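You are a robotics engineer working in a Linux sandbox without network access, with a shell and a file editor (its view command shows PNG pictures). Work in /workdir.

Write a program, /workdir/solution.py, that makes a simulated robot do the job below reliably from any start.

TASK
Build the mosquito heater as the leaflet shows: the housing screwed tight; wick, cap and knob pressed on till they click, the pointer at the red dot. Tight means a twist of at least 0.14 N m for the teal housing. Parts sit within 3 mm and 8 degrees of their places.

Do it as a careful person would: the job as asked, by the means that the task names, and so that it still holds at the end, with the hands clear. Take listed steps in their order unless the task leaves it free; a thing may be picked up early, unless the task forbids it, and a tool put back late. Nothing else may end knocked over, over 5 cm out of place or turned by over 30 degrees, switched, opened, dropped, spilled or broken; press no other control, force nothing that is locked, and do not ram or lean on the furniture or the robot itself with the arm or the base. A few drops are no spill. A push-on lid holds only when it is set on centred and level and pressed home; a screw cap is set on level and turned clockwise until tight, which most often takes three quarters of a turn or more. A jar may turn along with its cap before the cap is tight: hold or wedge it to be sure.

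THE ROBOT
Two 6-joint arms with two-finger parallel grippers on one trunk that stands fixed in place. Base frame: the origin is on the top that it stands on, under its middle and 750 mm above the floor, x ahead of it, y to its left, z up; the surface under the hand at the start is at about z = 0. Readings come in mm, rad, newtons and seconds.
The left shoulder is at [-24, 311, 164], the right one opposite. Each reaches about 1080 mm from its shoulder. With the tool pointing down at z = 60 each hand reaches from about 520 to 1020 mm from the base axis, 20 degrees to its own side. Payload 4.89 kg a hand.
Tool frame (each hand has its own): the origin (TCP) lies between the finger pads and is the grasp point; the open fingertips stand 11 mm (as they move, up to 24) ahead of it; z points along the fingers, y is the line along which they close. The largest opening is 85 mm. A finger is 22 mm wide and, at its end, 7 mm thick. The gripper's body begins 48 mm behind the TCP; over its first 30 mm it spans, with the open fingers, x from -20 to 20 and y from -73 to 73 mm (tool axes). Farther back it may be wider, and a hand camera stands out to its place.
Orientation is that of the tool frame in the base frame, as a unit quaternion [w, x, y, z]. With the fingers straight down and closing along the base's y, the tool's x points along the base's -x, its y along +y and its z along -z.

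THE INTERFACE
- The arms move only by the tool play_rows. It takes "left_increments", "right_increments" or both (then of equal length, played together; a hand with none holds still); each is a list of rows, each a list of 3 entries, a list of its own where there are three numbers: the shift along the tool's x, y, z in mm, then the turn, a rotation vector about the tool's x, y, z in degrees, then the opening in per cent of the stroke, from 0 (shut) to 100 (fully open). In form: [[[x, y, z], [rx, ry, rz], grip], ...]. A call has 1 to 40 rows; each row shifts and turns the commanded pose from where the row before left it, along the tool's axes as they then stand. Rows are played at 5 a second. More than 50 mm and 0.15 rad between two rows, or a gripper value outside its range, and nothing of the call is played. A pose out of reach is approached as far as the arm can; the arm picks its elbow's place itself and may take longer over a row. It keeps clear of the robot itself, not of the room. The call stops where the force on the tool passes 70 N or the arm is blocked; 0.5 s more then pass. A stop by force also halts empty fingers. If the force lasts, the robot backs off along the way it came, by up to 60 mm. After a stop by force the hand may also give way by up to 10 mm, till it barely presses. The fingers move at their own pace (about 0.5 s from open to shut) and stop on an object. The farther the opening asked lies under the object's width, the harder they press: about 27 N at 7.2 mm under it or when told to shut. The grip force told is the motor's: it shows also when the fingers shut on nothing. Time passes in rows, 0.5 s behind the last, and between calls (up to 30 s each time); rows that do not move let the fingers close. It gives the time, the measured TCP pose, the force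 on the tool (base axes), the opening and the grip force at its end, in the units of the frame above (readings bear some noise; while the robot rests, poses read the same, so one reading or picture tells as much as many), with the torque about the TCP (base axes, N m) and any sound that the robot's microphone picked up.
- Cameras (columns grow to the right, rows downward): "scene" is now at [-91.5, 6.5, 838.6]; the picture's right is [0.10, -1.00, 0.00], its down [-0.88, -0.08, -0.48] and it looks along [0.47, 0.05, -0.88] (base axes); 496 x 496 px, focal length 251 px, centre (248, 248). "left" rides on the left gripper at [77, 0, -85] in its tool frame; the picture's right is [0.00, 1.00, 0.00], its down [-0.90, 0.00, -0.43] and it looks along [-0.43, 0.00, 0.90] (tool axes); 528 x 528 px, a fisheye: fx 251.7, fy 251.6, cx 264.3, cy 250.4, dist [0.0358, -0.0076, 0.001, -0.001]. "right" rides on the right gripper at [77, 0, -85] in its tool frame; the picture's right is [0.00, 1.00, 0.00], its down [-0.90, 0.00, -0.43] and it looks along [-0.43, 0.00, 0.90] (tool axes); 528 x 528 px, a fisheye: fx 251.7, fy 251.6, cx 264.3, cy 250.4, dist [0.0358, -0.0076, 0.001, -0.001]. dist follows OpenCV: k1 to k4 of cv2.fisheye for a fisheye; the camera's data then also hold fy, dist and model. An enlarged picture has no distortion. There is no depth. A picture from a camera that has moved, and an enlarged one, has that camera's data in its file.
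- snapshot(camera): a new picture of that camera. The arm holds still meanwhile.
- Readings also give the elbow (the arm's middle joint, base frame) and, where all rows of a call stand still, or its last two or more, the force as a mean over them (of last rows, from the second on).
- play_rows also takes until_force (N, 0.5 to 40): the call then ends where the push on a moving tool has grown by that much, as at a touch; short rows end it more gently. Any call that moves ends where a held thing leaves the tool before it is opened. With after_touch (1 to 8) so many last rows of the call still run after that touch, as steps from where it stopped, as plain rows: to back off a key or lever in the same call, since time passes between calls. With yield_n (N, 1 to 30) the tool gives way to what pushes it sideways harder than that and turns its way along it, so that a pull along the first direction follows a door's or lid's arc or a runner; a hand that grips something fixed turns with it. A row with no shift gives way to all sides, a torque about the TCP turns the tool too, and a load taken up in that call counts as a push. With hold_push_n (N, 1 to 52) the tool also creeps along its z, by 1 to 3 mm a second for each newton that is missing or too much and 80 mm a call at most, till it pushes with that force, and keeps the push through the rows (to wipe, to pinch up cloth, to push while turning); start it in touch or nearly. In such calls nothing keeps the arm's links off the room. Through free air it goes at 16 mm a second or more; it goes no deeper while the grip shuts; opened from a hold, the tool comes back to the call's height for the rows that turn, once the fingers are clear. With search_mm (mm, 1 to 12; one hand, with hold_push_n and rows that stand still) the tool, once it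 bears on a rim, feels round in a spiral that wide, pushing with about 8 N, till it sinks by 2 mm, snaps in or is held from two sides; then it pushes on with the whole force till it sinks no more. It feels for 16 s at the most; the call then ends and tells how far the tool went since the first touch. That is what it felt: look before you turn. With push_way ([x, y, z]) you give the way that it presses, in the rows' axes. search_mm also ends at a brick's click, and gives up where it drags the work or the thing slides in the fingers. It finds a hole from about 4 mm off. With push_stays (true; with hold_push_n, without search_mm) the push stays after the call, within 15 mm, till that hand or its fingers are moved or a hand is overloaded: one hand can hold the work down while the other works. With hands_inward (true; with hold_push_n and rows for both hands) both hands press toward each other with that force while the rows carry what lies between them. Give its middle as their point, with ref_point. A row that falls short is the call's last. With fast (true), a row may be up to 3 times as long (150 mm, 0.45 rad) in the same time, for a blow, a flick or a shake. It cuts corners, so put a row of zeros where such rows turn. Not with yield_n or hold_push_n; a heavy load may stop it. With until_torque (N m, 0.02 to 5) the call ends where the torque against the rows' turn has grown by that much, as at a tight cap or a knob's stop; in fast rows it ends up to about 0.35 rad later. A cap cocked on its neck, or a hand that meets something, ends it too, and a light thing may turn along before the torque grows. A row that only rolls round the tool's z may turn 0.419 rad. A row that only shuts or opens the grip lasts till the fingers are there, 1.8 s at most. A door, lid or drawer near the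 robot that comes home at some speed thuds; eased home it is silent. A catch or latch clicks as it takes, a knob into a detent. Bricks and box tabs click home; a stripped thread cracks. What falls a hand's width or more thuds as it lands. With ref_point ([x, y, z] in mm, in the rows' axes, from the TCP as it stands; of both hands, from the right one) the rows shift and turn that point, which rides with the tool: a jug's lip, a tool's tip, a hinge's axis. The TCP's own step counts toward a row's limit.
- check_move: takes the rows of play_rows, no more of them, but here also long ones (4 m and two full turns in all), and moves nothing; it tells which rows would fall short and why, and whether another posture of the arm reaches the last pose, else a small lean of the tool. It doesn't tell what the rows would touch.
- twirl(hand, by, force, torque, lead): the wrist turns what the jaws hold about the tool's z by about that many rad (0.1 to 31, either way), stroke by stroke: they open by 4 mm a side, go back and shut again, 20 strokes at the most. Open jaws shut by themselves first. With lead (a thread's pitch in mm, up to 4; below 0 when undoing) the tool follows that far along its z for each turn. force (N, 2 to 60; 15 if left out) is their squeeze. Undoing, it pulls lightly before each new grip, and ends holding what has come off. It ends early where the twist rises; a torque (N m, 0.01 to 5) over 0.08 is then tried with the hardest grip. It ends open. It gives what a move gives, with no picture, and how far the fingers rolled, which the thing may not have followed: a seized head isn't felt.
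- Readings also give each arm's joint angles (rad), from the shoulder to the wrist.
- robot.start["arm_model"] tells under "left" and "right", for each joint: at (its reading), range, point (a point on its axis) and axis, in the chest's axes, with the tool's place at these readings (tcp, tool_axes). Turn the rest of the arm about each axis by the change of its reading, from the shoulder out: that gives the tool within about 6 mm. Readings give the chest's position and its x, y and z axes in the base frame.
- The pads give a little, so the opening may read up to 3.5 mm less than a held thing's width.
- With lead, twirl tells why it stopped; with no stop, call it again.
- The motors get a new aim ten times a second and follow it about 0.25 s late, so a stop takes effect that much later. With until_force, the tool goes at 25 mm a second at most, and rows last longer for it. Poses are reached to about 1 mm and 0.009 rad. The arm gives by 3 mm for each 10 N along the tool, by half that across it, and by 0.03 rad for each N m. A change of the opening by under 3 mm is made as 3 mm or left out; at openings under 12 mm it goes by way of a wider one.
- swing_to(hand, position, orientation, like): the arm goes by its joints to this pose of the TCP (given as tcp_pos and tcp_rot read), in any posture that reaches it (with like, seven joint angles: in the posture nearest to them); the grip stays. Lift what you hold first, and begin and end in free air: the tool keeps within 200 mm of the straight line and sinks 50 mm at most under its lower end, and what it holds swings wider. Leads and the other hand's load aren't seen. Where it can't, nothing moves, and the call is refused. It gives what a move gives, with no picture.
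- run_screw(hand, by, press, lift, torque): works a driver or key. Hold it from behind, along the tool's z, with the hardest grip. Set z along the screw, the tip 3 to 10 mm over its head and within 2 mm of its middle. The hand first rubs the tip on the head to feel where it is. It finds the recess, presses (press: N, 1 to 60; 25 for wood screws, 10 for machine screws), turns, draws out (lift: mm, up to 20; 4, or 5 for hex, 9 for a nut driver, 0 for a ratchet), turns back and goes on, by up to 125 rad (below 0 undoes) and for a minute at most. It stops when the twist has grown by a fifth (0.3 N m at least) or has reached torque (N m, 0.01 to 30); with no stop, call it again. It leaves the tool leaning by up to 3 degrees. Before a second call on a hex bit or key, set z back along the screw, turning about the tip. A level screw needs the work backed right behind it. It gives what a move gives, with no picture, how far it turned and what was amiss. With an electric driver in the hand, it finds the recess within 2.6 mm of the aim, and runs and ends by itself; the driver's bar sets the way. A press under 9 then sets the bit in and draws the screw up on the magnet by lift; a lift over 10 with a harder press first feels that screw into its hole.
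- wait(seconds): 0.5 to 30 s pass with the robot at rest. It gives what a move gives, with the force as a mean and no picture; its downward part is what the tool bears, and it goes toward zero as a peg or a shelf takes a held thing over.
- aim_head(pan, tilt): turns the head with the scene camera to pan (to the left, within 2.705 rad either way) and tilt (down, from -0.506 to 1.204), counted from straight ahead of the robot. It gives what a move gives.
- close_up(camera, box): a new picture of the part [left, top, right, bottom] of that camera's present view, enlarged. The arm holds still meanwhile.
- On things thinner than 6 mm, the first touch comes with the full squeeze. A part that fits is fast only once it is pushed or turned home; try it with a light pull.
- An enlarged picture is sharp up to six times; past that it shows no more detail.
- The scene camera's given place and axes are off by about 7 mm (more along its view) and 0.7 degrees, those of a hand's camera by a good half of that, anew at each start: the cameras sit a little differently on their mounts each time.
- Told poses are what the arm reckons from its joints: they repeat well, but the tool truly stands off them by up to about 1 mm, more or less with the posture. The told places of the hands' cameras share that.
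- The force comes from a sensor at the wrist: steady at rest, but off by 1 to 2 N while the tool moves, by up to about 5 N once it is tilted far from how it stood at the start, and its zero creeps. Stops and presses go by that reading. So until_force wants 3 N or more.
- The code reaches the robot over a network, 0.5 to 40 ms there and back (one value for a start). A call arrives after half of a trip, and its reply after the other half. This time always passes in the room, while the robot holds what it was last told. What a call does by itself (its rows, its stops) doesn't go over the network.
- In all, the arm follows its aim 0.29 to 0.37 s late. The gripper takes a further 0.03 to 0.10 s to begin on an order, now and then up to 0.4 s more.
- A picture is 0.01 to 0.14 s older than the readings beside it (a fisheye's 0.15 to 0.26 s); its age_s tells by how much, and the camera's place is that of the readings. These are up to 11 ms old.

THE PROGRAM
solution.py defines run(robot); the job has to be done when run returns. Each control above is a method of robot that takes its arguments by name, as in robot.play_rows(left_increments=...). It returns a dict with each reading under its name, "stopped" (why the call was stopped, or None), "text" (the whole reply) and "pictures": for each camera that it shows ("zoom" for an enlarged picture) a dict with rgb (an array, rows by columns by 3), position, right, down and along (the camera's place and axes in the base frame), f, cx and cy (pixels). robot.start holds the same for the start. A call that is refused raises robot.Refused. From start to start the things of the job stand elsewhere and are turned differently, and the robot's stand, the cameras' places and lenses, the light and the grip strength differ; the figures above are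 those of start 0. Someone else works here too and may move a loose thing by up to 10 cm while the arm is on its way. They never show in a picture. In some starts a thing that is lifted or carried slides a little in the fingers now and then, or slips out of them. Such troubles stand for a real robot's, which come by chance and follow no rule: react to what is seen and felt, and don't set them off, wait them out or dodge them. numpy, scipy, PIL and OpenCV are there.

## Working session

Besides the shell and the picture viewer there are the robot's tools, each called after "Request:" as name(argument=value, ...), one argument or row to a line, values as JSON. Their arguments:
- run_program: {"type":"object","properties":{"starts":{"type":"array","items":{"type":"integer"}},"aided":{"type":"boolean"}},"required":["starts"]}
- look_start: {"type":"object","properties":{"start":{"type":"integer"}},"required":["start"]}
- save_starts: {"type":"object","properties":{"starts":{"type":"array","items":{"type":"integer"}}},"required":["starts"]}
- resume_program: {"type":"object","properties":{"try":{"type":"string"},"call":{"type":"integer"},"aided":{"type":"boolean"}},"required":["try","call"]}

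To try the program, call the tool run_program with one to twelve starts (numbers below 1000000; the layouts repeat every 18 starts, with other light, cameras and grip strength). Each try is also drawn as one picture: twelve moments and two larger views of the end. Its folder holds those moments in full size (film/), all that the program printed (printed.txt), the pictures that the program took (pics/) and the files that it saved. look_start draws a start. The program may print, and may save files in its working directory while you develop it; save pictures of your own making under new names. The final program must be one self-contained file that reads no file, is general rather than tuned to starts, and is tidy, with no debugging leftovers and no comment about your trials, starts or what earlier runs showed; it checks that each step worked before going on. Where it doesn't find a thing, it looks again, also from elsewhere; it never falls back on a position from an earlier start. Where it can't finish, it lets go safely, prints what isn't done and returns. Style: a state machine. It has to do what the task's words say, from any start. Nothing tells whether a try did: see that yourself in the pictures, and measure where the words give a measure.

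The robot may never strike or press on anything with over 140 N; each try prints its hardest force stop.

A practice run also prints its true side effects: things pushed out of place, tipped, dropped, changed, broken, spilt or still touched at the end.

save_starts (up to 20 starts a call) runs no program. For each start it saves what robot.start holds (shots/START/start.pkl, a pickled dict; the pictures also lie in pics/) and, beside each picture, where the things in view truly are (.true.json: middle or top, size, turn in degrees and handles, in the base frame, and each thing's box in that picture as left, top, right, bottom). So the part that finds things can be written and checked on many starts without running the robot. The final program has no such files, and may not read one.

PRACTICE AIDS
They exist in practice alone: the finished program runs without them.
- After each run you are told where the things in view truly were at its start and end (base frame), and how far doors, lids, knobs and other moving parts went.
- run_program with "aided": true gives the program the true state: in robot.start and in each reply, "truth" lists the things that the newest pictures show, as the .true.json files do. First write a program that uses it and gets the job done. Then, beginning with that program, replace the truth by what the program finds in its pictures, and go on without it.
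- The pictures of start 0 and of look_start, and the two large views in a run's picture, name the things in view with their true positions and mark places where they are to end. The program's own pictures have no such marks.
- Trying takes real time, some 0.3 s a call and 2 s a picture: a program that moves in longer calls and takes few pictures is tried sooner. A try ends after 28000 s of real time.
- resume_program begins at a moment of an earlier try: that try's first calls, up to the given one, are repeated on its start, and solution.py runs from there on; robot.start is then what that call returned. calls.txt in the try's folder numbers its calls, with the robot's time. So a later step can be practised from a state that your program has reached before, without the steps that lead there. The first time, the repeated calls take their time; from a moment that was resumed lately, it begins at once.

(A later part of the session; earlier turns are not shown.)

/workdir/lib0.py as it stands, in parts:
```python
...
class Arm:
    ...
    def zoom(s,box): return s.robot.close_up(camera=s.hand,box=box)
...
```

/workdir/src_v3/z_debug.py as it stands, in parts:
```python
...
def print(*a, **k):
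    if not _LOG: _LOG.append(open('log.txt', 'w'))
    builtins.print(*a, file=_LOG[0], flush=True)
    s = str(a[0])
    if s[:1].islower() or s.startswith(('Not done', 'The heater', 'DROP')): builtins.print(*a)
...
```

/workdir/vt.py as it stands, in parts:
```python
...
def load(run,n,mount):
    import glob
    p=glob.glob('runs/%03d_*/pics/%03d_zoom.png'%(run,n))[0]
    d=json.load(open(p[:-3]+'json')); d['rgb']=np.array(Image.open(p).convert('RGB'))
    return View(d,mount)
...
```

Request:
run_program(
  starts=[300,301,302,303,304,305,306,307,308,309,310,311],
)

```text
start 300: the program ran to its end; ended at 565 s after 304 calls; force stops 0; side effects: none; picture: runs/033_start300/film.png
truly, at the start (base frame, mm): heater foot middle [121.0, 15.0, 19.0], turned -90.0 degrees; yellow refill middle [28.0, 221.0, 33.0], turned -89.0 degrees; clay heating ring middle [61.0, -149.0, 13.0], turned -95.0 degrees; heat shield middle [55.0, -223.0, 14.0], turned -95.0 degrees; wick middle [29.0, 146.0, 48.0], turned -89.0 degrees; teal housing middle [103.0, 206.0, 42.0], turned -89.0 degrees; vented cap middle [135.0, -165.0, 20.0], turned -95.0 degrees; timer knob middle [128.0, -239.0, 13.0], turned -25.0 degrees; heater leaflet middle [310.0, -10.0, 133.0], turned -90.0 degrees; laundry tray middle [560.0, -10.0, 20.0], turned -90.0 degrees; red t-shirt middle [552.0, 140.0, 23.0], its own corners (two of the hem, then the upper outer ends) [[636.0, 108.0, 7.0], [553.0, 95.0, 26.0], [521.0, 188.0, 6.0], [629.0, 24.0, 6.0]], the middle of its top edge [461.0, 146.0, 8.0], 25% lying open; yellow long-sleeved t-shirt middle [565.0, -156.0, 24.0], its own corners (two of the hem, then the upper outer ends) [[627.0, -116.0, 9.0], [631.0,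 -156.0, 6.0], [601.0, -235.0, 8.0], [488.0, -148.0, 6.0]], the middle of its top edge [589.0, -238.0, 6.0], 18% lying open; folded teal t-shirt middle [305.0, -598.0, 31.0], turned -89.0 degrees; folded teal t-shirt middle [314.0, -593.0, 10.0], turned -91.0 degrees; heater parts tray middle [97.0, -192.0, 6.0], turned -95.0 degrees
truly, at the end (base frame, mm): heater foot middle [123.0, 12.0, 19.0], turned -92.0 degrees; teal housing middle [124.0, 46.0, 62.0], turned -91.0 degrees; vented cap middle [124.0, 46.0, 110.0], turned -50.0 degrees; timer knob middle [122.0, -28.0, 32.0], turned -91.0 degrees; heater leaflet middle [310.0, -10.0, 133.0], turned -90.0 degrees; heater parts tray middle [97.0, -192.0, 6.0], turned -95.0 degrees; refill tray middle [68.0, 186.0, 27.0], turned -89.0 degrees
The heater is built.

start 301: the program ran to its end; ended at 554 s after 311 calls; force stops 0; side effects: none; picture: runs/033_start301/film.png
truly, at the start (base frame, mm): heater foot middle [102.0, 1.0, 19.0], turned -85.0 degrees; yellow refill middle [7.0, 233.0, 33.0], turned -91.0 degrees; clay heating ring middle [33.0, -186.0, 13.0], turned -87.0 degrees; heat shield middle [37.0, -261.0, 14.0], turned -87.0 degrees; teal housing middle [81.0, 216.0, 42.0], turned -91.0 degrees; vented cap middle [108.0, -192.0, 20.0], turned -87.0 degrees; timer knob middle [112.0, -267.0, 13.0], turned -17.0 degrees; laundry tray middle [560.0, -10.0, 20.0], turned -90.0 degrees; yellow long-sleeved t-shirt middle [565.0, -156.0, 24.0], its own corners (two of the hem, then the upper outer ends) [[627.0, -116.0, 9.0], [631.0, -156.0, 6.0], [601.0, -235.0, 8.0], [488.0, -148.0, 6.0]], the middle of its top edge [589.0, -238.0, 6.0], 18% lying open;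 folded teal t-shirt middle [305.0, -598.0, 31.0], turned -89.0 degrees; red t-shirt middle [552.0, 140.0, 23.0], its own corners (two of the hem, then the upper outer ends) [[636.0, 108.0, 7.0], [553.0, 95.0, 26.0], [521.0, 188.0, 6.0], [629.0, 24.0, 6.0]], the middle of its top edge [461.0, 146.0, 8.0], 25% lying open; folded teal t-shirt middle [314.0, -593.0, 10.0], turned -91.0 degrees; heater leaflet middle [310.0, -10.0, 133.0], turned -90.0 degrees
truly, at the end (base frame, mm): heater foot middle [137.0, -49.0, 19.0], turned -89.0 degrees; teal housing middle [137.0, -15.0, 62.0], turned -102.0 degrees; vented cap middle [137.0, -15.0, 110.0], turned -132.0 degrees; timer knob middle [138.0, -89.0, 32.0], turned -88.0 degrees; heater leaflet middle [310.0, -10.0, 133.0], turned -90.0 degrees; heater parts tray middle [75.0, -224.0, 6.0], turned -87.0 degrees; refill tray middle [46.0, 197.0, 27.0], turned -91.0 degrees
refill, make_room: the foot is not where it was seen
The heater is built.

start 302: the program ran to its end; ended at 572 s after 298 calls; force stops 0; side effects: none; picture: runs/033_start302/film.png
truly, at the start (base frame, mm): heater foot middle [139.0, 17.0, 19.0], turned -94.0 degrees; yellow refill middle [57.0, 263.0, 33.0], turned -93.0 degrees; heat shield middle [-3.0, -245.0, 14.0], turned -92.0 degrees; teal housing middle [131.0, 244.0, 42.0], turned -93.0 degrees; vented cap middle [75.0, -184.0, 20.0], turned -92.0 degrees; timer knob middle [72.0, -259.0, 13.0], turned -22.0 degrees; heater leaflet middle [310.0, -9.0, 133.0], turned -90.0 degrees; laundry tray middle [560.0, -10.0, 20.0], turned -90.0 degrees; red t-shirt middle [552.0, 140.0, 23.0], its own corners (two of the hem, then the upper outer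 ends) [[636.0, 108.0, 7.0], [553.0, 95.0, 26.0], [521.0, 188.0, 6.0], [629.0, 24.0, 6.0]], the middle of its top edge [461.0, 146.0, 8.0], 25% lying open; yellow long-sleeved t-shirt middle [565.0, -156.0, 24.0], its own corners (two of the hem, then the upper outer ends) [[627.0, -116.0, 9.0], [631.0, -156.0, 6.0], [601.0, -235.0, 8.0], [488.0, -148.0, 6.0]], the middle of its top edge [589.0, -238.0, 6.0], 18% lying open; folded teal t-shirt middle [305.0, -598.0, 31.0], turned -89.0 degrees; folded teal t-shirt middle [314.0, -593.0, 10.0], turned -91.0 degrees
truly, at the end (base frame, mm): heater foot middle [135.0, 19.0, 19.0], turned -99.0 degrees; teal housing middle [140.0, 53.0, 62.0], turned -98.0 degrees; vented cap middle [140.0, 53.0, 110.0], turned -123.0 degrees; timer knob middle [129.0, -20.0, 32.0], turned -98.0 degrees; heater leaflet middle [310.0, -9.0, 133.0], turned -90.0 degrees; heater parts tray middle [39.0, -212.0, 6.0], turned -92.0 degrees; refill tray middle [95.0, 226.0, 27.0], turned -93.0 degrees
The heater is built.

start 303: the program ran to its end; ended at 527 s after 295 calls; force stops 0; side effects: none; picture: runs/033_start303/film.png
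truly, at the start (base frame, mm): heater foot middle [142.0, -22.0, 19.0], turned -91.0 degrees; yellow refill middle [12.0, 227.0, 33.0], turned -96.0 degrees; clay heating ring middle [13.0, -197.0, 13.0], turned -87.0 degrees; heat shield middle [18.0, -272.0, 14.0], turned -87.0 degrees; wick middle [4.0, 153.0, 48.0], turned -96.0 degrees; teal housing middle [85.0, 204.0, 42.0], turned -96.0 degrees; vented cap middle [89.0, -203.0, 20.0], turned -87.0 degrees; folded teal t-shirt middle [305.0, -598.0, 31.0], turned -89.0 degrees; folded teal t-shirt middle [314.0, -593.0, 10.0], turned -91.0 degrees; laundry tray middle [560.0, -10.0, 20.0], turned -90.0 degrees; yellow long-sleeved t-shirt middle [565.0, -156.0, 24.0], its own corners (two of the hem, then the upper outer ends) [[627.0, -116.0, 9.0], [631.0, -156.0, 6.0], [601.0, -235.0, 8.0], [488.0, -148.0, 6.0]], the middle of its top edge [589.0, -238.0, 6.0], 18% lying open; red t-shirt middle [552.0, 140.0, 23.0], its own corners (two of the hem, then the upper outer ends) [[636.0, 108.0, 7.0], [553.0, 95.0, 26.0], [521.0, 188.0, 6.0], [629.0, 24.0, 6.0]], the middle of its top edge [461.0, 146.0, 8.0], 25% lying open; heater leaflet middle [310.0, -10.0, 133.0], turned -90.0 degrees
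truly, at the end (base frame, mm): heater foot middle [141.0, -22.0, 19.0], turned -94.0 degrees; teal housing middle [144.0, 12.0, 62.0], turned -127.0 degrees; vented cap middle [144.0, 12.0, 110.0], turned -56.0 degrees; timer knob middle [138.0, -62.0, 32.0], turned -94.0 degrees; heater leaflet middle [310.0, -10.0, 133.0], turned -90.0 degrees; heater parts tray middle [56.0, -235.0, 6.0], turned -87.0 degrees; refill tray middle [48.0, 188.0, 27.0], turned -96.0 degrees
housing, approach: it is not where it was seen
The heater is built.

start 304: the program ran to its end; ended at 546 s after 312 calls; force stops 0; side effects: none; picture: runs/033_start304/film.png
truly, at the start (base frame, mm): heater foot middle [106.0, -18.0, 19.0], turned -90.0 degrees; yellow refill middle [68.0, 207.0, 33.0], turned -90.0 degrees; clay heating ring middle [13.0, -202.0, 13.0], turned -87.0 degrees; heat shield middle [17.0, -277.0, 14.0], turned -87.0 degrees; teal housing middle [143.0, 193.0, 42.0], turned -90.0 degrees; vented cap middle [88.0, -208.0, 20.0], turned -87.0 degrees; timer knob middle [92.0, -283.0, 13.0], turned -17.0 degrees; yellow long-sleeved t-shirt middle [565.0, -156.0, 24.0], its own corners (two of the hem, then the upper outer ends) [[627.0, -116.0, 9.0], [631.0, -156.0, 6.0], [601.0, -235.0, 8.0], [488.0, -148.0, 6.0]], the middle of its top edge [589.0, -238.0, 6.0], 18% lying open; laundry tray middle [560.0, -10.0, 20.0], turned -90.0 degrees; folded teal t-shirt middle [305.0, -598.0, 31.0], turned -89.0 degrees; heater leaflet middle [310.0, -10.0, 133.0], turned -90.0 degrees; folded teal t-shirt middle [314.0, -593.0, 10.0], turned -91.0 degrees; red t-shirt middle [552.0, 140.0, 23.0], its own corners (two of the hem,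 then the upper outer ends) [[636.0, 108.0, 7.0], [553.0, 95.0, 26.0], [521.0, 188.0, 6.0], [629.0, 24.0, 6.0]], the middle of its top edge [461.0, 146.0, 8.0], 25% lying open
truly, at the end (base frame, mm): heater foot middle [130.0, -17.0, 19.0], turned -96.0 degrees; teal housing middle [134.0, 17.0, 62.0], turned -95.0 degrees; vented cap middle [134.0, 17.0, 110.0], turned -91.0 degrees; timer knob middle [126.0, -57.0, 32.0], turned -96.0 degrees; heater leaflet middle [310.0, -10.0, 133.0], turned -90.0 degrees; heater parts tray middle [55.0, -240.0, 6.0], turned -87.0 degrees; refill tray middle [108.0, 173.0, 27.0], turned -90.0 degrees
cap, approach: it is not where it was seen
The heater is built.

start 305: the program ran to its end; ended at 573 s after 302 calls; force stops 0; side effects: none; picture: runs/033_start305/film.png
truly, at the start (base frame, mm): heater foot middle [120.0, -37.0, 19.0], turned -89.0 degrees; yellow refill middle [37.0, 207.0, 33.0], turned -91.0 degrees; clay heating ring middle [41.0, -168.0, 13.0], turned -92.0 degrees; heat shield middle [39.0, -243.0, 14.0], turned -92.0 degrees; wick middle [35.0, 132.0, 48.0], turned -91.0 degrees; teal housing middle [111.0, 191.0, 42.0], turned -91.0 degrees; vented cap middle [116.0, -180.0, 20.0], turned -92.0 degrees; timer knob middle [113.0, -255.0, 13.0], turned -22.0 degrees; heater leaflet middle [310.0, -10.0, 133.0], turned -90.0 degrees; folded teal t-shirt middle [305.0, -598.0, 31.0], turned -89.0 degrees; folded teal t-shirt middle [314.0, -593.0, 10.0], turned -91.0 degrees; laundry tray middle [560.0, -10.0, 20.0], turned -90.0 degrees; yellow long-sleeved t-shirt middle [565.0, -156.0, 24.0], its own corners (two of the hem, then the upper outer ends)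 [[627.0, -116.0, 9.0], [631.0, -156.0, 6.0], [601.0, -235.0, 8.0], [488.0, -148.0, 6.0]], the middle of its top edge [589.0, -238.0, 6.0], 18% lying open; red t-shirt middle [552.0, 140.0, 23.0], its own corners (two of the hem, then the upper outer ends) [[636.0, 108.0, 7.0], [553.0, 95.0, 26.0], [521.0, 188.0, 6.0], [629.0, 24.0, 6.0]], the middle of its top edge [461.0, 146.0, 8.0], 25% lying open
truly, at the end (base frame, mm): heater foot middle [135.0, -37.0, 19.0], turned -93.0 degrees; yellow refill middle [138.0, -4.0, 52.0], turned -64.0 degrees; clay heating ring middle [137.0, -3.0, 107.0], turned -113.0 degrees; heat shield middle [137.0, -4.0, 108.0], turned -122.0 degrees; wick middle [138.0, -4.0, 74.0], turned -94.0 degrees; teal housing middle [137.0, -3.0, 62.0], turned -94.0 degrees; vented cap middle [137.0, -3.0, 110.0], turned -94.0 degrees; timer knob middle [134.0, -77.0, 32.0], turned -91.0 degrees; heater leaflet middle [310.0, -10.0, 133.0], turned -90.0 degrees; heater parts tray middle [80.0, -209.0, 6.0], turned -92.0 degrees; refill tray middle [76.0, 171.0, 27.0], turned -91.0 degrees
cap, approach: it is not where it was seen
The heater is built.

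start 306: the program ran to its end; ended at 559 s after 307 calls; force stops 0; side effects: none; picture: runs/033_start306/film.png
truly, at the start (base frame, mm): heater foot middle [118.0, -28.0, 19.0], turned -90.0 degrees; yellow refill middle [17.0, 225.0, 33.0], turned -92.0 degrees; clay heating ring middle [37.0, -183.0, 13.0], turned -91.0 degrees; heat shield middle [40.0, -240.0, 14.0], turned -176.0 degrees; teal housing middle [91.0, 207.0, 42.0], turned -92.0 degrees; vented cap middle [111.0, -194.0, 20.0], turned -91.0 degrees; timer knob middle [110.0, -269.0, 13.0], turned -21.0 degrees; heater leaflet middle [310.0, -10.0, 133.0], turned -90.0 degrees; yellow long-sleeved t-shirt middle [565.0, -156.0, 24.0], its own corners (two of the hem, then the upper outer ends) [[627.0, -116.0, 9.0], [631.0, -156.0, 6.0], [601.0, -235.0, 8.0], [488.0, -148.0, 6.0]], the middle of its top edge [589.0, -238.0, 6.0], 18% lying open; laundry tray middle [560.0, -10.0, 20.0], turned -90.0 degrees; red t-shirt middle [552.0, 140.0, 23.0], its own corners (two of the hem, then the upper outer ends) [[636.0, 108.0, 7.0], [553.0, 95.0, 26.0], [521.0, 188.0, 6.0], [629.0, 24.0, 6.0]], the middle of its top edge [461.0, 146.0, 8.0], 25% lying open; folded teal t-shirt middle [305.0, -598.0, 31.0], turned -89.0 degrees; folded teal t-shirt middle [314.0, -593.0, 10.0], turned -91.0 degrees
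truly, at the end (base frame, mm): heater foot middle [135.0, -27.0, 19.0], turned -91.0 degrees; teal housing middle [136.0, 7.0, 62.0], turned -93.0 degrees; vented cap middle [136.0, 7.0, 110.0], turned -122.0 degrees; timer knob middle [134.0, -67.0, 32.0], turned -91.0 degrees; heater leaflet middle [310.0, -10.0, 133.0], turned -90.0 degrees; heater parts tray middle [76.0, -223.0, 6.0], turned -91.0 degrees; refill tray middle [56.0, 188.0, 27.0], turned -92.0 degrees
knob, approach: it is not where it was seen
The heater is built.

start 307: the program ran to its end; ended at 526 s after 281 calls; force stops 0; side effects: none; picture: runs/033_start307/film.png
truly, at the start (base frame, mm): heater foot middle [130.0, 13.0, 19.0], turned -96.0 degrees; yellow refill middle [30.0, 251.0, 33.0], turned -104.0 degrees; heat shield middle [33.0, -232.0, 14.0], turned -93.0 degrees; teal housing middle [99.0, 218.0, 42.0], turned -104.0 degrees; vented cap middle [111.0, -171.0, 20.0], turned -93.0 degrees; timer knob middle [108.0, -246.0, 13.0], turned -23.0 degrees; red t-shirt middle [552.0, 140.0, 23.0], its own corners (two of the hem, then the upper outer ends) [[636.0, 108.0, 7.0], [553.0, 95.0, 26.0], [521.0, 187.0, 6.0], [629.0, 24.0, 6.0]], the middle of its top edge [461.0, 146.0, 8.0], 25% lying open; laundry tray middle [560.0, -10.0, 20.0], turned -90.0 degrees; heater leaflet middle [310.0, -10.0, 133.0], turned -90.0 degrees; yellow long-sleeved t-shirt middle [565.0, -156.0, 24.0], its own corners (two of the hem, then the upper outer ends) [[627.0, -116.0, 9.0], [631.0, -157.0, 6.0], [601.0, -235.0, 8.0], [488.0, -148.0, 6.0]], the middle of its top edge [589.0, -239.0, 6.0], 18% lying open; folded teal t-shirt middle [305.0, -598.0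, 31.0], turned -89.0 degrees; folded teal t-shirt middle [313.0, -593.0, 10.0], turned -91.0 degrees
truly, at the end (base frame, mm): heater foot middle [125.0, 16.0, 19.0], turned -103.0 degrees; teal housing middle [132.0, 49.0, 62.0], turned -109.0 degrees; vented cap middle [132.0, 49.0, 110.0], turned -123.0 degrees; timer knob middle [116.0, -23.0, 32.0], turned -103.0 degrees; heater leaflet middle [310.0, -10.0, 133.0], turned -90.0 degrees; heater parts tray middle [75.0, -199.0, 6.0], turned -93.0 degrees; refill tray middle [60.0, 207.0, 27.0], turned -104.0 degrees
The heater is built.

start 308: the program ran to its end; ended at 2806 s after 1073 calls; force stops 0; side effects: none; picture: runs/033_start308/film.png
truly, at the start (base frame, mm): heater foot middle [137.0, 17.0, 19.0], turned -96.0 degrees; yellow refill middle [34.0, 227.0, 33.0], turned -92.0 degrees; clay heating ring middle [42.0, -99.0, 10.0], turned 178.0 degrees; heat shield middle [42.0, -251.0, 14.0], turned -90.0 degrees; wick middle [32.0, 152.0, 48.0], turned -92.0 degrees; teal housing middle [109.0, 210.0, 42.0], turned -92.0 degrees; vented cap middle [117.0, -185.0, 20.0], turned -90.0 degrees; timer knob middle [117.0, -260.0, 13.0], turned -20.0 degrees; red t-shirt middle [552.0, 140.0, 23.0], its own corners (two of the hem, then the upper outer ends) [[636.0, 108.0, 7.0], [553.0, 95.0, 26.0], [521.0, 187.0, 6.0], [629.0, 24.0, 6.0]], the middle of its top edge [461.0, 146.0, 8.0], 25% lying open; laundry tray middle [560.0, -10.0, 20.0], turned -90.0 degrees; yellow long-sleeved t-shirt middle [565.0, -156.0, 24.0], its own corners (two of the hem, then the upper outer ends) [[627.0, -116.0, 9.0], [631.0, -157.0, 6.0], [601.0, -235.0, 8.0], [488.0,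 -148.0, 6.0]], the middle of its top edge [589.0, -239.0, 6.0], 18% lying open; heater leaflet middle [313.0, -8.0, 133.0], turned -89.0 degrees
truly, at the end (base frame, mm): heater foot middle [136.0, 18.0, 19.0], turned -97.0 degrees; clay heating ring middle [140.0, 52.0, 107.0], turned -82.0 degrees; teal housing middle [140.0, 52.0, 62.0], turned -93.0 degrees; vented cap middle [117.0, -185.0, 20.0], turned -90.0 degrees; timer knob middle [117.0, -260.0, 13.0], turned -20.0 degrees; refill tray middle [73.0, 191.0, 27.0], turned -92.0 degrees; heater leaflet middle [313.0, -8.0, 133.0], turned -89.0 degrees
ring, approach: it is not where it was seen
shield, find: it is not to be seen
shield, carry: the foot can't be made out from over it
shield, carry: the foot can't be made out from over it
shield, approach: it is not where it was seen
shield, find: it is not to be seen
shield, find: it is not to be seen
shield, find: it is not to be seen
shield, approach: it is not where it was seen
shield, find: it is not to be seen
shield, find: it is not to be seen
shield, find: it is not to be seen
Not done: shield, cap, knob.

start 309: the program ran to its end; ended at 540 s after 297 calls; force stops 0; side effects: none; picture: runs/033_start309/film.png
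truly, at the start (base frame, mm): heater foot middle [98.0, -36.0, 19.0], turned -95.0 degrees; yellow refill middle [9.0, 215.0, 33.0], turned -97.0 degrees; clay heating ring middle [56.0, -192.0, 13.0], turned -89.0 degrees; heat shield middle [58.0, -267.0, 14.0], turned -89.0 degrees; teal housing middle [82.0, 191.0, 42.0], turned -97.0 degrees; vented cap middle [131.0, -200.0, 20.0], turned -89.0 degrees; timer knob middle [133.0, -275.0, 13.0], turned -19.0 degrees; heater leaflet middle [310.0, -10.0, 133.0], turned -90.0 degrees; laundry tray middle [560.0, -10.0, 20.0], turned -90.0 degrees; yellow long-sleeved t-shirt middle [565.0, -156.0, 24.0], its own corners (two of the hem, then the upper outer ends) [[627.0, -116.0, 9.0], [631.0, -156.0, 6.0], [601.0, -235.0, 8.0], [488.0, -148.0, 6.0]], the middle of its top edge [589.0, -238.0, 6.0], 18% lying open; red t-shirt middle [552.0, 140.0, 23.0], its own corners (two of the hem, then the upper outer ends) [[636.0, 108.0, 7.0], [553.0, 95.0, 26.0], [521.0, 188.0, 6.0], [629.0, 24.0, 6.0]], the middle of its top edge [461.0, 146.0, 8.0], 25% lying open; folded teal t-shirt middle [305.0, -598.0, 31.0], turned -89.0 degrees; folded teal t-shirt middle [314.0, -593.0, 10.0], turned -91.0 degrees
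truly, at the end (base frame, mm): heater foot middle [134.0, -37.0, 19.0], turned -97.0 degrees; teal housing middle [138.0, -3.0, 62.0], turned -100.0 degrees; vented cap middle [138.0, -3.0, 110.0], turned -56.0 degrees; timer knob middle [128.0, -76.0, 32.0], turned -98.0 degrees; heater leaflet middle [310.0, -10.0, 133.0], turned -90.0 degrees; heater parts tray middle [97.0, -231.0, 6.0], turned -89.0 degrees; refill tray middle [44.0, 176.0, 27.0], turned -97.0 degrees
The heater is built.

start 310: the simulator could not run this start; take another

start 311: the program ran to its end; ended at 558 s after 318 calls; force stops 0; side effects: none; picture: runs/033_start311/film.png
truly, at the start (base frame, mm): heater foot middle [113.0, -7.0, 19.0], turned -89.0 degrees; yellow refill middle [28.0, 239.0, 33.0], turned -92.0 degrees; clay heating ring middle [5.0, -199.0, 13.0], turned -83.0 degrees; heat shield middle [14.0, -274.0, 14.0], turned -83.0 degrees; wick middle [26.0, 164.0, 48.0], turned -92.0 degrees; teal housing middle [102.0, 222.0, 42.0], turned -92.0 degrees; vented cap middle [81.0, -200.0, 20.0], turned -83.0 degrees; timer knob middle [89.0, -275.0, 13.0], turned -13.0 degrees; heater leaflet middle [310.0, -10.0, 133.0], turned -90.0 degrees; folded teal t-shirt middle [305.0, -598.0, 31.0], turned -89.0 degrees; folded teal t-shirt middle [314.0, -593.0, 10.0], turned -91.0 degrees; yellow long-sleeved t-shirt middle [565.0, -156.0, 24.0], its own corners (two of the hem, then the upper outer ends) [[627.0, -116.0, 9.0], [631.0, -156.0, 6.0], [601.0, -235.0, 8.0], [488.0, -148.0, 6.0]], the middle of its top edge [589.0, -238.0, 6.0], 18% lying open; laundry tray middle [560.0, -10.0, 20.0], turned -90.0 degrees; red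 t-shirt middle [552.0, 140.0, 23.0], its own corners (two of the hem, then the upper outer ends) [[636.0, 108.0, 7.0], [553.0, 95.0, 26.0], [521.0, 188.0, 6.0], [629.0, 24.0, 6.0]], the middle of its top edge [461.0, 146.0, 8.0], 25% lying open
truly, at the end (base frame, mm): heater foot middle [132.0, -7.0, 19.0], turned -95.0 degrees; yellow refill middle [136.0, 28.0, 52.0], turned -67.0 degrees; clay heating ring middle [136.0, 27.0, 107.0], turned -38.0 degrees; heat shield middle [135.0, 27.0, 108.0], turned 127.0 degrees; teal housing middle [135.0, 27.0, 62.0], turned -97.0 degrees; vented cap middle [135.0, 27.0, 110.0], turned -128.0 degrees; timer knob middle [129.0, -46.0, 32.0], turned -94.0 degrees; heater leaflet middle [310.0, -10.0, 133.0], turned -90.0 degrees; heater parts tray middle [49.0, -234.0, 6.0], turned -83.0 degrees; refill tray middle [67.0, 203.0, 27.0], turned -92.0 degrees
housing, approach: it is not where it was seen
The heater is built.
```

View /workdir/runs/033_start308/film.png

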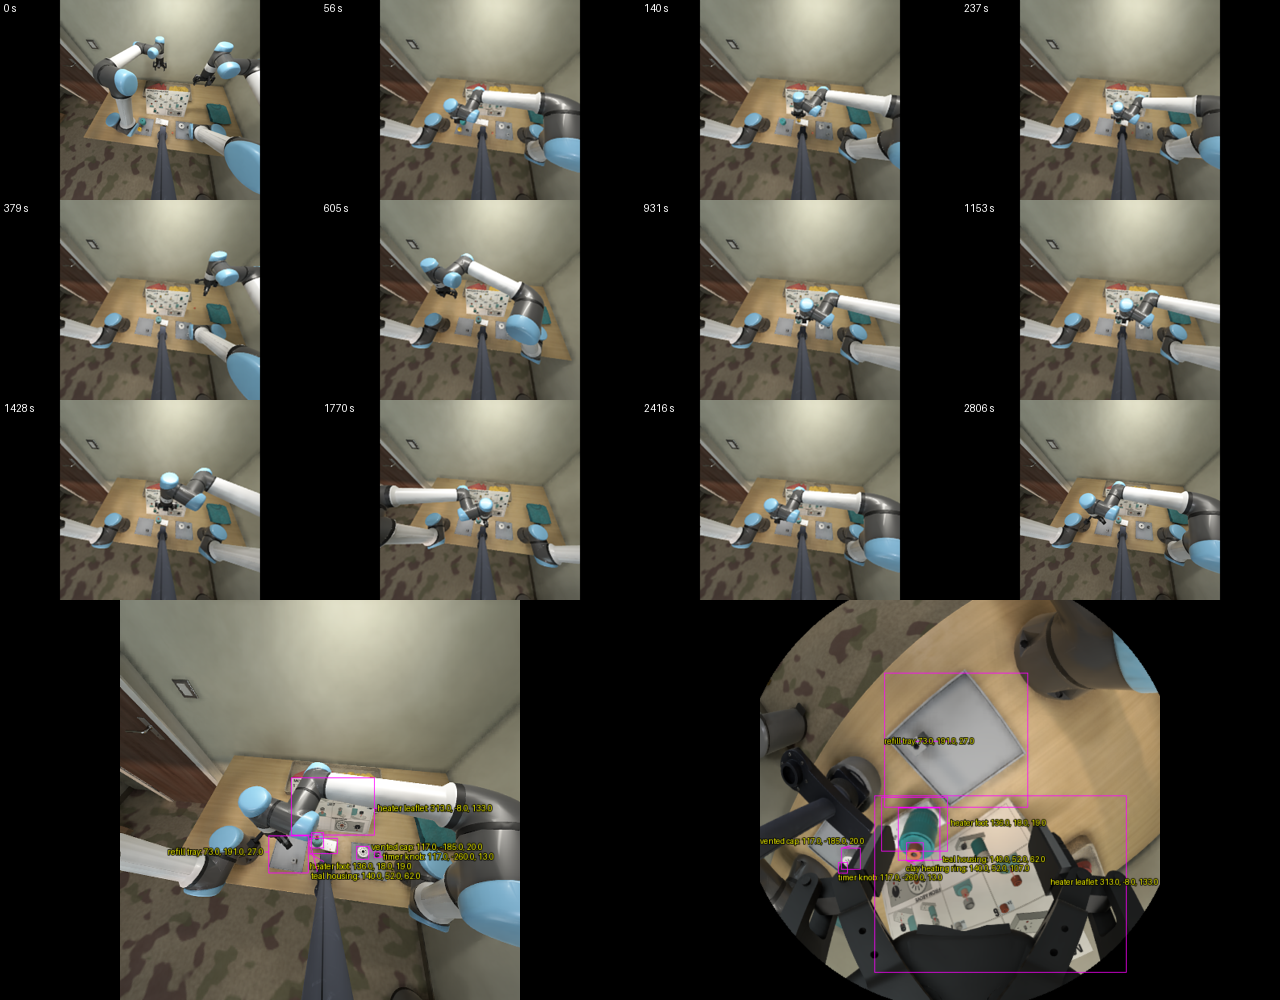

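```bash
cd /workdir && ls runs/033_start308 && ls runs/033_start308/pics | wc -l && cat off.py && cat sheet.py && sed -n 1,5p runs/033_start308/calls.txt | cut -c1-250; grep -n -i -E "heard|thud|left the|stopp" runs/033_start308/calls.txt | cut -c1-250 | head -40
```

```text
calls.txt
film
film.png
pics
printed.txt
solution.py
1314
import pickle,glob,json,time,sys
exec(''.join(open(f).read() for f in sorted(glob.glob('src/[a-e]_*.py'))))
from PIL import Image
np.set_printoptions(precision=2,suppress=True,linewidth=170)
def folder(run): return glob.glob('runs/%s*'%run)[0]
def states(run): return {k:pickle.loads(v) for k,v in pickle.load(open(folder(run)+'/states.pkl','rb')).items()}
class Fake:
    Refused=KeyError
def job(run,call):
    d=states(run)[call]; r=Fake(); r.start={'arm_model':{h:{'point':[a['base']]} for h,a in d['arms'].items()},'pictures':{}}
    for h,a in d['arms'].items():
        a['lens']['rgb']=np.zeros((528,528,3)); r.start['pictures'][h]=a['lens']
        r.start.update({h+'_tcp_pos':a['aim'][:3,3]-a['bias'],h+'_tcp_rot':np.roll(Rotation.from_matrix(a['aim'][:3,:3]).as_quat(),1),h+'_grip_width':a['opening'] or PARTS[min(d['built'],6)].width})
    j=Job(r)
    for a in (j.arm,j.idle_arm): a.__dict__.update(d['arms'][a.name])
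    if j.arm.name!=d['cur']: j.arm,j.idle_arm=j.idle_arm,j.arm
    j.__dict__.update(d['job']); j.scene.__dict__.update(d['scene'])
    j.scene.loose={p:d['loose'][p.name] for p in PARTS if p.name in d['loose']}; j.scene.built=PARTS[:d['built']]
    return j
def vw(run,i,mount):
    p=sorted(glob.glob(folder(run)+'/pics/*zoom.png'),key=lambda p:int(p.split('/')[-1].split('_')[0]))[i-1]
    d=json.load(open(p[:-3]+'json')); d['rgb']=np.array(Image.open(p).convert('RGB')); return View(d,mount)
def overlay(view,shape,frame,k=2,col=(255,255,0),gamma=1):
    im=cv2.resize((255*(view.rgb/255)**gamma).astype(np.uint8),None,fx=k,fy=k,interpolation=cv2.INTER_CUBIC)
    p,t,v=outline(shape,frame[None],view.eye,3); px,_=drawn(view,frame,p[0],t[0])
    for x,y in px[v[0]]: cv2.circle(im,(int(round((x+.5)*k-.5)),int(round((y+.5)*k-.5))),1,col,-1)
    return im
def ft(f): return '%s lean %.1f hd %.1f/%.1f s %.2f/%.2f' % (f.frame[:3, 3], lean(f.frame), heading(f.frame[:3, 0]), heading(f.frame[:3, 2]), f.score, f.support)
def put(ims,n=3):
    ims=list(ims)+[ims[0]*0]*(-len(ims)%n)
    Image.fromarray(np.vstack([np.hstack(ims[i:i+n]) for i in range(0,len(ims),n)])).save('/tmp/m.png')
import sys,glob
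from PIL import Image,ImageDraw
run,a,b=sys.argv[1],int(sys.argv[2]),int(sys.argv[3]); n=int(sys.argv[4]) if len(sys.argv)>4 else 6; out=sys.argv[5] if len(sys.argv)>5 else '/tmp/m.png'
ps=sorted(glob.glob(glob.glob('/workdir/runs/%s*'%run)[0]+'/pics/*zoom.png'),key=lambda p:int(p.split('/')[-1].split('_')[0]))
sel=list(enumerate(ps,1))[a-1:b]; s=1320//n
im=Image.new('RGB',(n*s,s*((len(sel)+n-1)//n)))
for k,(i,p) in enumerate(sel):
    im.paste(Image.open(p).resize((s,s)),(k%n*s,k//n*s)); ImageDraw.Draw(im).text((k%n*s+3,k//n*s+3),'v%d %s'%(i,p.split('/')[-1][:3]),fill=(255,255,0))
im.save(out)
1 7.8 s play_rows
2 14.1 s play_rows
3 14.1 s check_move
4 16.6 s play_rows
5 16.6 s close_up
```

```bash
cd /workdir && ls runs/033_start308/pics | head -8; python3 - <<'EOF'
import glob,json
ps=sorted(glob.glob('/workdir/runs/033_start308/pics/*zoom.json'),key=lambda p:int(p.split('/')[-1].split('_')[0]))
ps=[p for p in ps]
print(len(ps))
print(json.load(open(ps[0])))
for i,p in enumerate(ps[25:90],26):
    d=json.load(open(p)); print(i,p.split('/')[-1],[round(x) for x in d['position']],round(d['f']))
EOF
python3 sheet.py 033_start308 31 66 6 /tmp/m.png
```

```text
000_left.json
000_left.png
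000_right.json
000_right.png
000_scene.json
000_scene.png
007_zoom.json
007_zoom.png
654
{'position': [185.7, -0.2, 274.5], 'right': [0.0027, -1.0, 0.0019], 'down': [-0.9023, -0.0017, 0.4311], 'along': [-0.4311, -0.0029, -0.9023], 'f': 369.7, 'cx': 267.0, 'cy': 361.3, 'age_s': 0.192}
26 099_zoom.json [230, 52, 225] 844
27 103_zoom.json [161, 190, 274] 354
28 104_zoom.json [161, 190, 274] 987
29 109_zoom.json [186, 211, 198] 744
30 115_zoom.json [186, 211, 175] 511
31 118_zoom.json [215, 52, 295] 823
32 119_zoom.json [215, 52, 295] 511
33 122_zoom.json [216, 52, 273] 753
34 123_zoom.json [216, 52, 273] 511
35 129_zoom.json [217, 51, 181] 531
36 139_zoom.json [128, 128, 178] 514
37 150_zoom.json [127, 127, 174] 508
38 166_zoom.json [70, 83, 214] 722
39 171_zoom.json [186, 0, 274] 352
40 172_zoom.json [186, 0, 274] 1322
41 173_zoom.json [186, 0, 274] 1319
42 174_zoom.json [186, 0, 274] 1322
43 178_zoom.json [37, -168, 139] 1468
44 184_zoom.json [38, -170, 131] 1130
45 187_zoom.json [318, -423, 275] 357
46 200_zoom.json [313, -416, 275] 356
47 201_zoom.json [313, -416, 275] 1432
48 202_zoom.json [313, -416, 275] 1424
49 203_zoom.json [313, -416, 275] 1422
50 206_zoom.json [226, 0, 414] 555
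51 209_zoom.json [186, -1, 276] 356
52 213_zoom.json [160, 191, 274] 352
53 216_zoom.json [84, -72, 275] 356
54 219_zoom.json [59, 118, 275] 356
55 223_zoom.json [226, 1, 414] 254
56 224_zoom.json [226, 1, 414] 329
57 225_zoom.json [226, 1, 414] 329
58 226_zoom.json [226, 1, 414] 329
59 232_zoom.json [417, -272, 117] 1464
60 238_zoom.json [311, -425, 274] 357
61 239_zoom.json [311, -425, 274] 1450
62 240_zoom.json [311, -425, 274] 1446
63 245_zoom.json [384, -387, 159] 1381
64 250_zoom.json [384, -388, 150] 1225
65 255_zoom.json [245, 112, 207] 625
66 256_zoom.json [244, 112, 207] 1225
67 258_zoom.json [243, 113, 185] 592
68 259_zoom.json [243, 113, 185] 1225
69 265_zoom.json [243, 114, 191] 1480
70 269_zoom.json [187, 1, 276] 357
71 270_zoom.json [187, 1, 276] 1017
72 272_zoom.json [187, 1, 276] 977
73 273_zoom.json [187, 1, 276] 1012
74 274_zoom.json [187, 1, 276] 1166
75 275_zoom.json [187, 1, 276] 1314
76 276_zoom.json [187, 1, 276] 981
77 279_zoom.json [161, 190, 274] 356
78 280_zoom.json [161, 190, 274] 1440
79 282_zoom.json [161, 190, 274] 1170
80 283_zoom.json [161, 190, 274] 1188
81 284_zoom.json [161, 190, 274] 1152
82 285_zoom.json [161, 190, 274] 1444
83 286_zoom.json [161, 190, 274] 1438
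84 290_zoom.json [227, 0, 415] 559
85 291_zoom.json [227, 0, 415] 1122
86 292_zoom.json [227, 0, 415] 1424
87 293_zoom.json [227, 0, 415] 1206
88 294_zoom.json [227, 0, 415] 1103
89 295_zoom.json [227, 0, 415] 1122
90 299_zoom.json [83, -72, 276] 357
```

View /tmp/m.png

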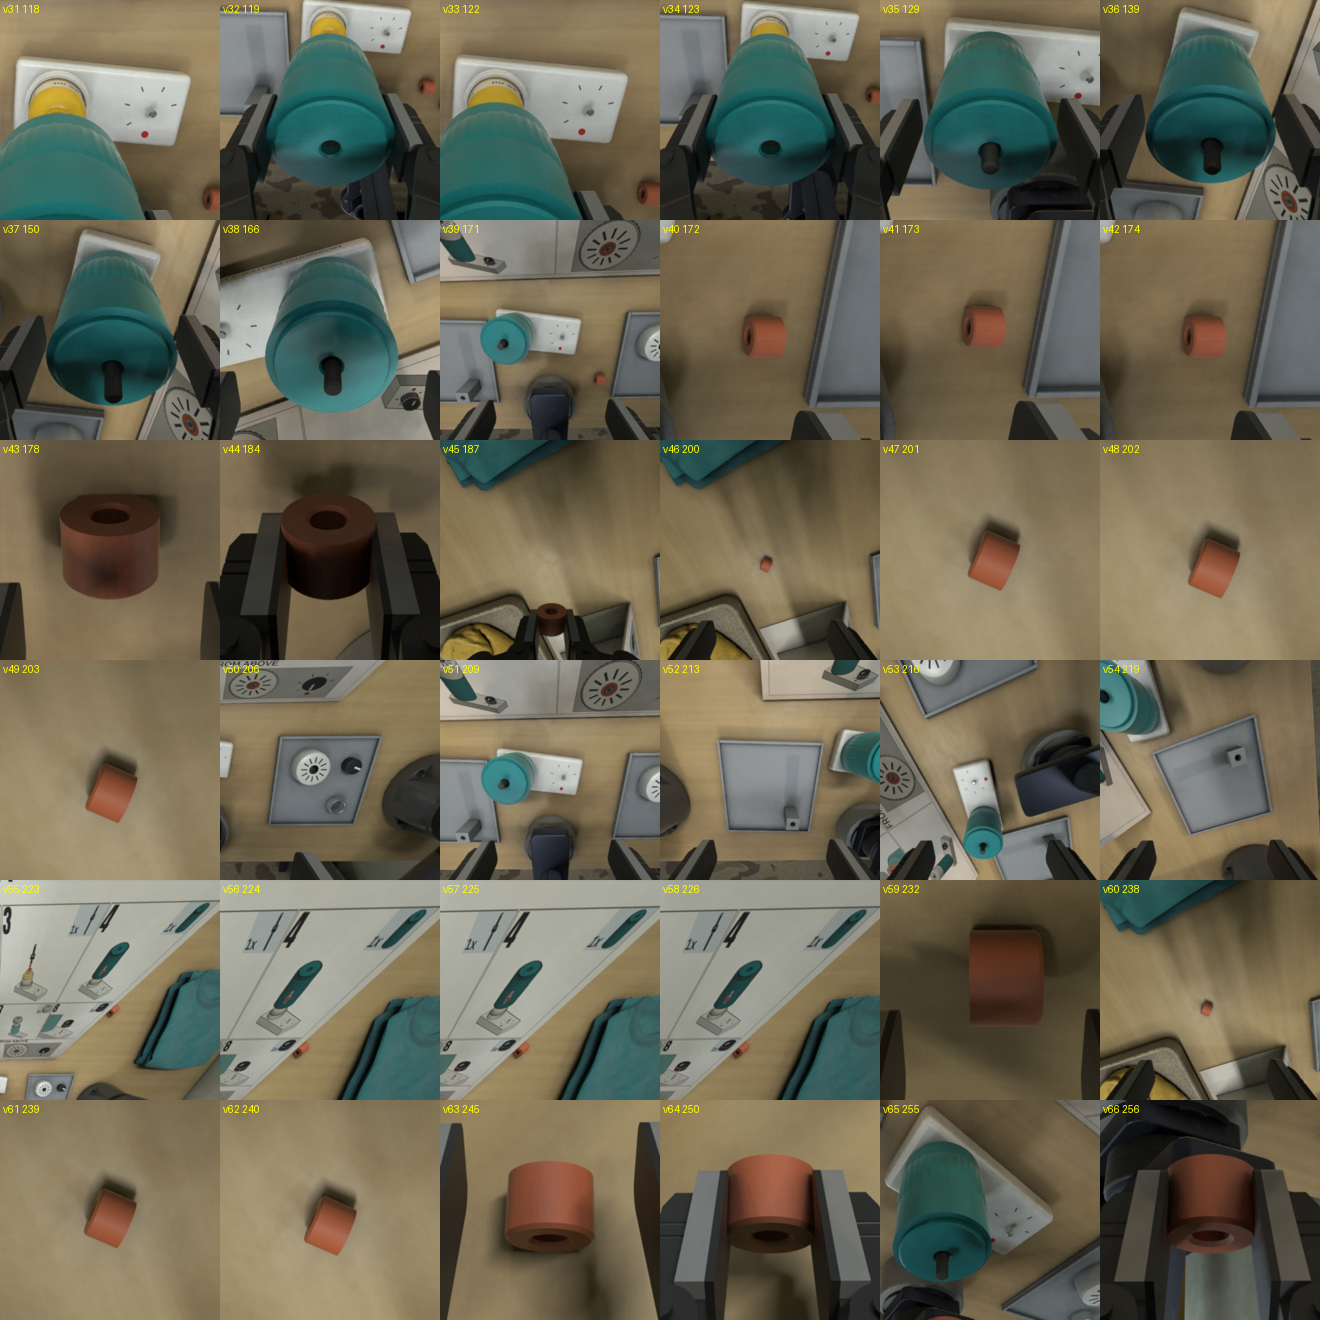

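```bash
cd /workdir && python3 sheet.py 033_start308 67 130 8 /tmp/m.png; python3 - <<'EOF'
import glob,json
ps=sorted(glob.glob('/workdir/runs/033_start308/pics/*zoom.json'),key=lambda p:int(p.split('/')[-1].split('_')[0]))
last=None
for i,p in enumerate(ps,1):
    d=json.load(open(p)); q=[round(x) for x in d['position']]
    if q!=last and i>66: print(i,p.split('/')[-1],q,round(d['f']),end=' | ')
    last=q
EOF
```

```text
67 258_zoom.json [243, 113, 185] 592 | 69 265_zoom.json [243, 114, 191] 1480 | 70 269_zoom.json [187, 1, 276] 357 | 77 279_zoom.json [161, 190, 274] 356 | 84 290_zoom.json [227, 0, 415] 559 | 90 299_zoom.json [83, -72, 276] 357 | 97 308_zoom.json [59, 118, 274] 356 | 104 318_zoom.json [296, 290, 416] 558 | 111 328_zoom.json [226, 0, 415] 253 | 118 338_zoom.json [51, 50, 275] 357 | 124 347_zoom.json [26, 240, 275] 357 | 131 357_zoom.json [186, 0, 275] 356 | 138 367_zoom.json [162, 190, 274] 356 | 145 377_zoom.json [226, 0, 414] 557 | 147 382_zoom.json [55, -258, 180] 1424 | 148 387_zoom.json [55, -259, 169] 1093 | 149 392_zoom.json [154, 62, 289] 742 | 150 395_zoom.json [187, 0, 274] 357 | 151 398_zoom.json [154, 61, 289] 742 | 152 402_zoom.json [187, 1, 275] 356 | 153 405_zoom.json [154, 62, 289] 742 | 154 408_zoom.json [186, 0, 274] 357 | 155 410_zoom.json [186, 0, 295] 1095 | 156 413_zoom.json [154, 62, 290] 742 | 157 416_zoom.json [187, 0, 274] 357 | 158 419_zoom.json [154, 61, 289] 742 | 159 422_zoom.json [188, 0, 275] 357 | 160 425_zoom.json [154, 61, 289] 741 | 161 428_zoom.json [186, 0, 275] 357 | 162 433_zoom.json [318, -422, 274] 356 | 163 444_zoom.json [320, -422, 274] 356 | 165 449_zoom.json [413, -388, 141] 1367 | 166 456_zoom.json [320, -422, 274] 356 | 171 463_zoom.json [226, -1, 415] 556 | 175 467_zoom.json [226, -1, 414] 1143 | 176 468_zoom.json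 [226, -1, 415] 1001 | 177 471_zoom.json [187, 0, 275] 357 | 178 472_zoom.json [186, 0, 275] 1011 | 184 481_zoom.json [161, 190, 275] 356 | 191 491_zoom.json [84, -72, 275] 357 | 198 500_zoom.json [58, 118, 275] 357 | 205 510_zoom.json [226, 0, 414] 254 | 212 519_zoom.json [296, 289, 415] 555 | 218 528_zoom.json [51, 49, 275] 355 | 225 537_zoom.json [26, 239, 275] 356 | 232 548_zoom.json [186, 0, 275] 356 | 238 556_zoom.json [162, 190, 274] 357 | 245 565_zoom.json [226, 0, 415] 558 | 251 574_zoom.json [83, -72, 275] 357 | 258 583_zoom.json [59, 118, 274] 356 | 265 592_zoom.json [297, 290, 414] 556 | 272 602_zoom.json [227, 1, 415] 254 | 279 611_zoom.json [51, 48, 276] 357 | 286 620_zoom.json [26, 240, 275] 357 | 287 621_zoom.json [26, 239, 275] 1342 | 293 631_zoom.json [187, 0, 276] 357 | 300 640_zoom.json [162, 190, 274] 357 | 307 649_zoom.json [226, 1, 414] 558 | 313 658_zoom.json [84, -72, 276] 357 | 320 667_zoom.json [59, 118, 274] 357 | 321 668_zoom.json [58, 118, 274] 1252 | 326 676_zoom.json [297, 290, 415] 556 | 332 684_zoom.json [227, 0, 415] 254 | 339 693_zoom.json [51, 49, 276] 357 | 345 701_zoom.json [26, 239, 275] 358 | 352 714_zoom.json [187, -1, 275] 370 | 353 717_zoom.json [211, -38, 249] 564 | 354 720_zoom.json [211, 72, 249] 561 | 355 723_zoom.json [134, 95, 249] 587 | 356 726_zoom.json [57, 18, 249] 586 | 357 731_zoom.json [227, 0, 414] 566 | 364 740_zoom.json [188, 0, 274] 364 | 370 748_zoom.json [162, -190, 274] 364 | 377 757_zoom.json [83, 72, 275] 364 | 378 758_zoom.json [83, 72, 274] 741 | 382 765_zoom.json [59, -118, 274] 360 | 389 774_zoom.json [227, 0, 415] 252 | 390 775_zoom.json [227, 0, 414] 326 | 392 777_zoom.json [227, 0, 415] 327 | 395 782_zoom.json [296, -290, 415] 566 | 402 791_zoom.json [52, -49, 276] 363 | 407 799_zoom.json [26, -240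, 274] 365 | 414 811_zoom.json [187, 0, 275] 364 | 420 819_zoom.json [227, 0, 414] 566 | 423 822_zoom.json [227, 0, 415] 1311 | 426 825_zoom.json [227, 0, 414] 1296 | 427 828_zoom.json [161, -190, 274] 363 | 428 829_zoom.json [161, -190, 275] 1288 | 434 838_zoom.json [85, 71, 275] 364 | 441 847_zoom.json [59, -118, 274] 364 | 442 848_zoom.json [59, -118, 275] 1462 | 448 856_zoom.json [227, 1, 414] 253 | 454 864_zoom.json [296, -290, 414] 558 | 461 874_zoom.json [51, -50, 275] 364 | 467 882_zoom.json [26, -240, 274] 360 | 468 883_zoom.json [26, -239, 274] 1288 | 470 885_zoom.json [26, -240, 274] 1470 | 474 896_zoom.json [126, 244, 180] 1363 | 475 904_zoom.json [162, 190, 274] 352 | 482 914_zoom.json [187, 0, 275] 356 | 489 923_zoom.json [227, 1, 415] 563 | 495 931_zoom.json [57, 118, 274] 355 | 502 940_zoom.json [85, -72, 275] 356 | 509 949_zoom.json [296, 290, 414] 555 | 515 957_zoom.json [227, 0, 414] 254 | 522 967_zoom.json [26, 239, 274] 356 | 523 968_zoom.json [26, 239, 275] 1215 | 529 976_zoom.json [50, 50, 274] 356 | 535 987_zoom.json [187, 0, 275] 356 | 542 996_zoom.json [162, 190, 275] 356 | 549 1006_zoom.json [226, 0, 414] 557 | 555 1014_zoom.json [84, -71, 275] 356 | 556 1015_zoom.json [84, -72, 275] 1237 | 558 1017_zoom.json [84, -71, 275] 1383 | 561 1020_zoom.json [84, -72, 275] 1237 | 562 1023_zoom.json [58, 119, 275] 356 | 568 1031_zoom.json [296, 290, 415] 556 | 575 1040_zoom.json [227, 0, 414] 253 | 582 1050_zoom.json [50, 49, 275] 358 | 589 1059_zoom.json [26, 240, 275] 357 | 595 1068_zoom.json [187, 0, 274] 356 | 602 1077_zoom.json [162, 190, 274] 356 | 609 1086_zoom.json [226, 0, 415] 557 | 615 1095_zoom.json [84, -72, 275] 356 | 622 1104_zoom.json [58, 118, 274] 357 | 629 1113_zoom.json [297, 290, 414] 555 | 635 1121_zoom.json [226, 1, 414] 254 | 642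 1130_zoom.json [51, 49, 275] 356 | 649 1139_zoom.json [26, 240, 275] 357 | 
```

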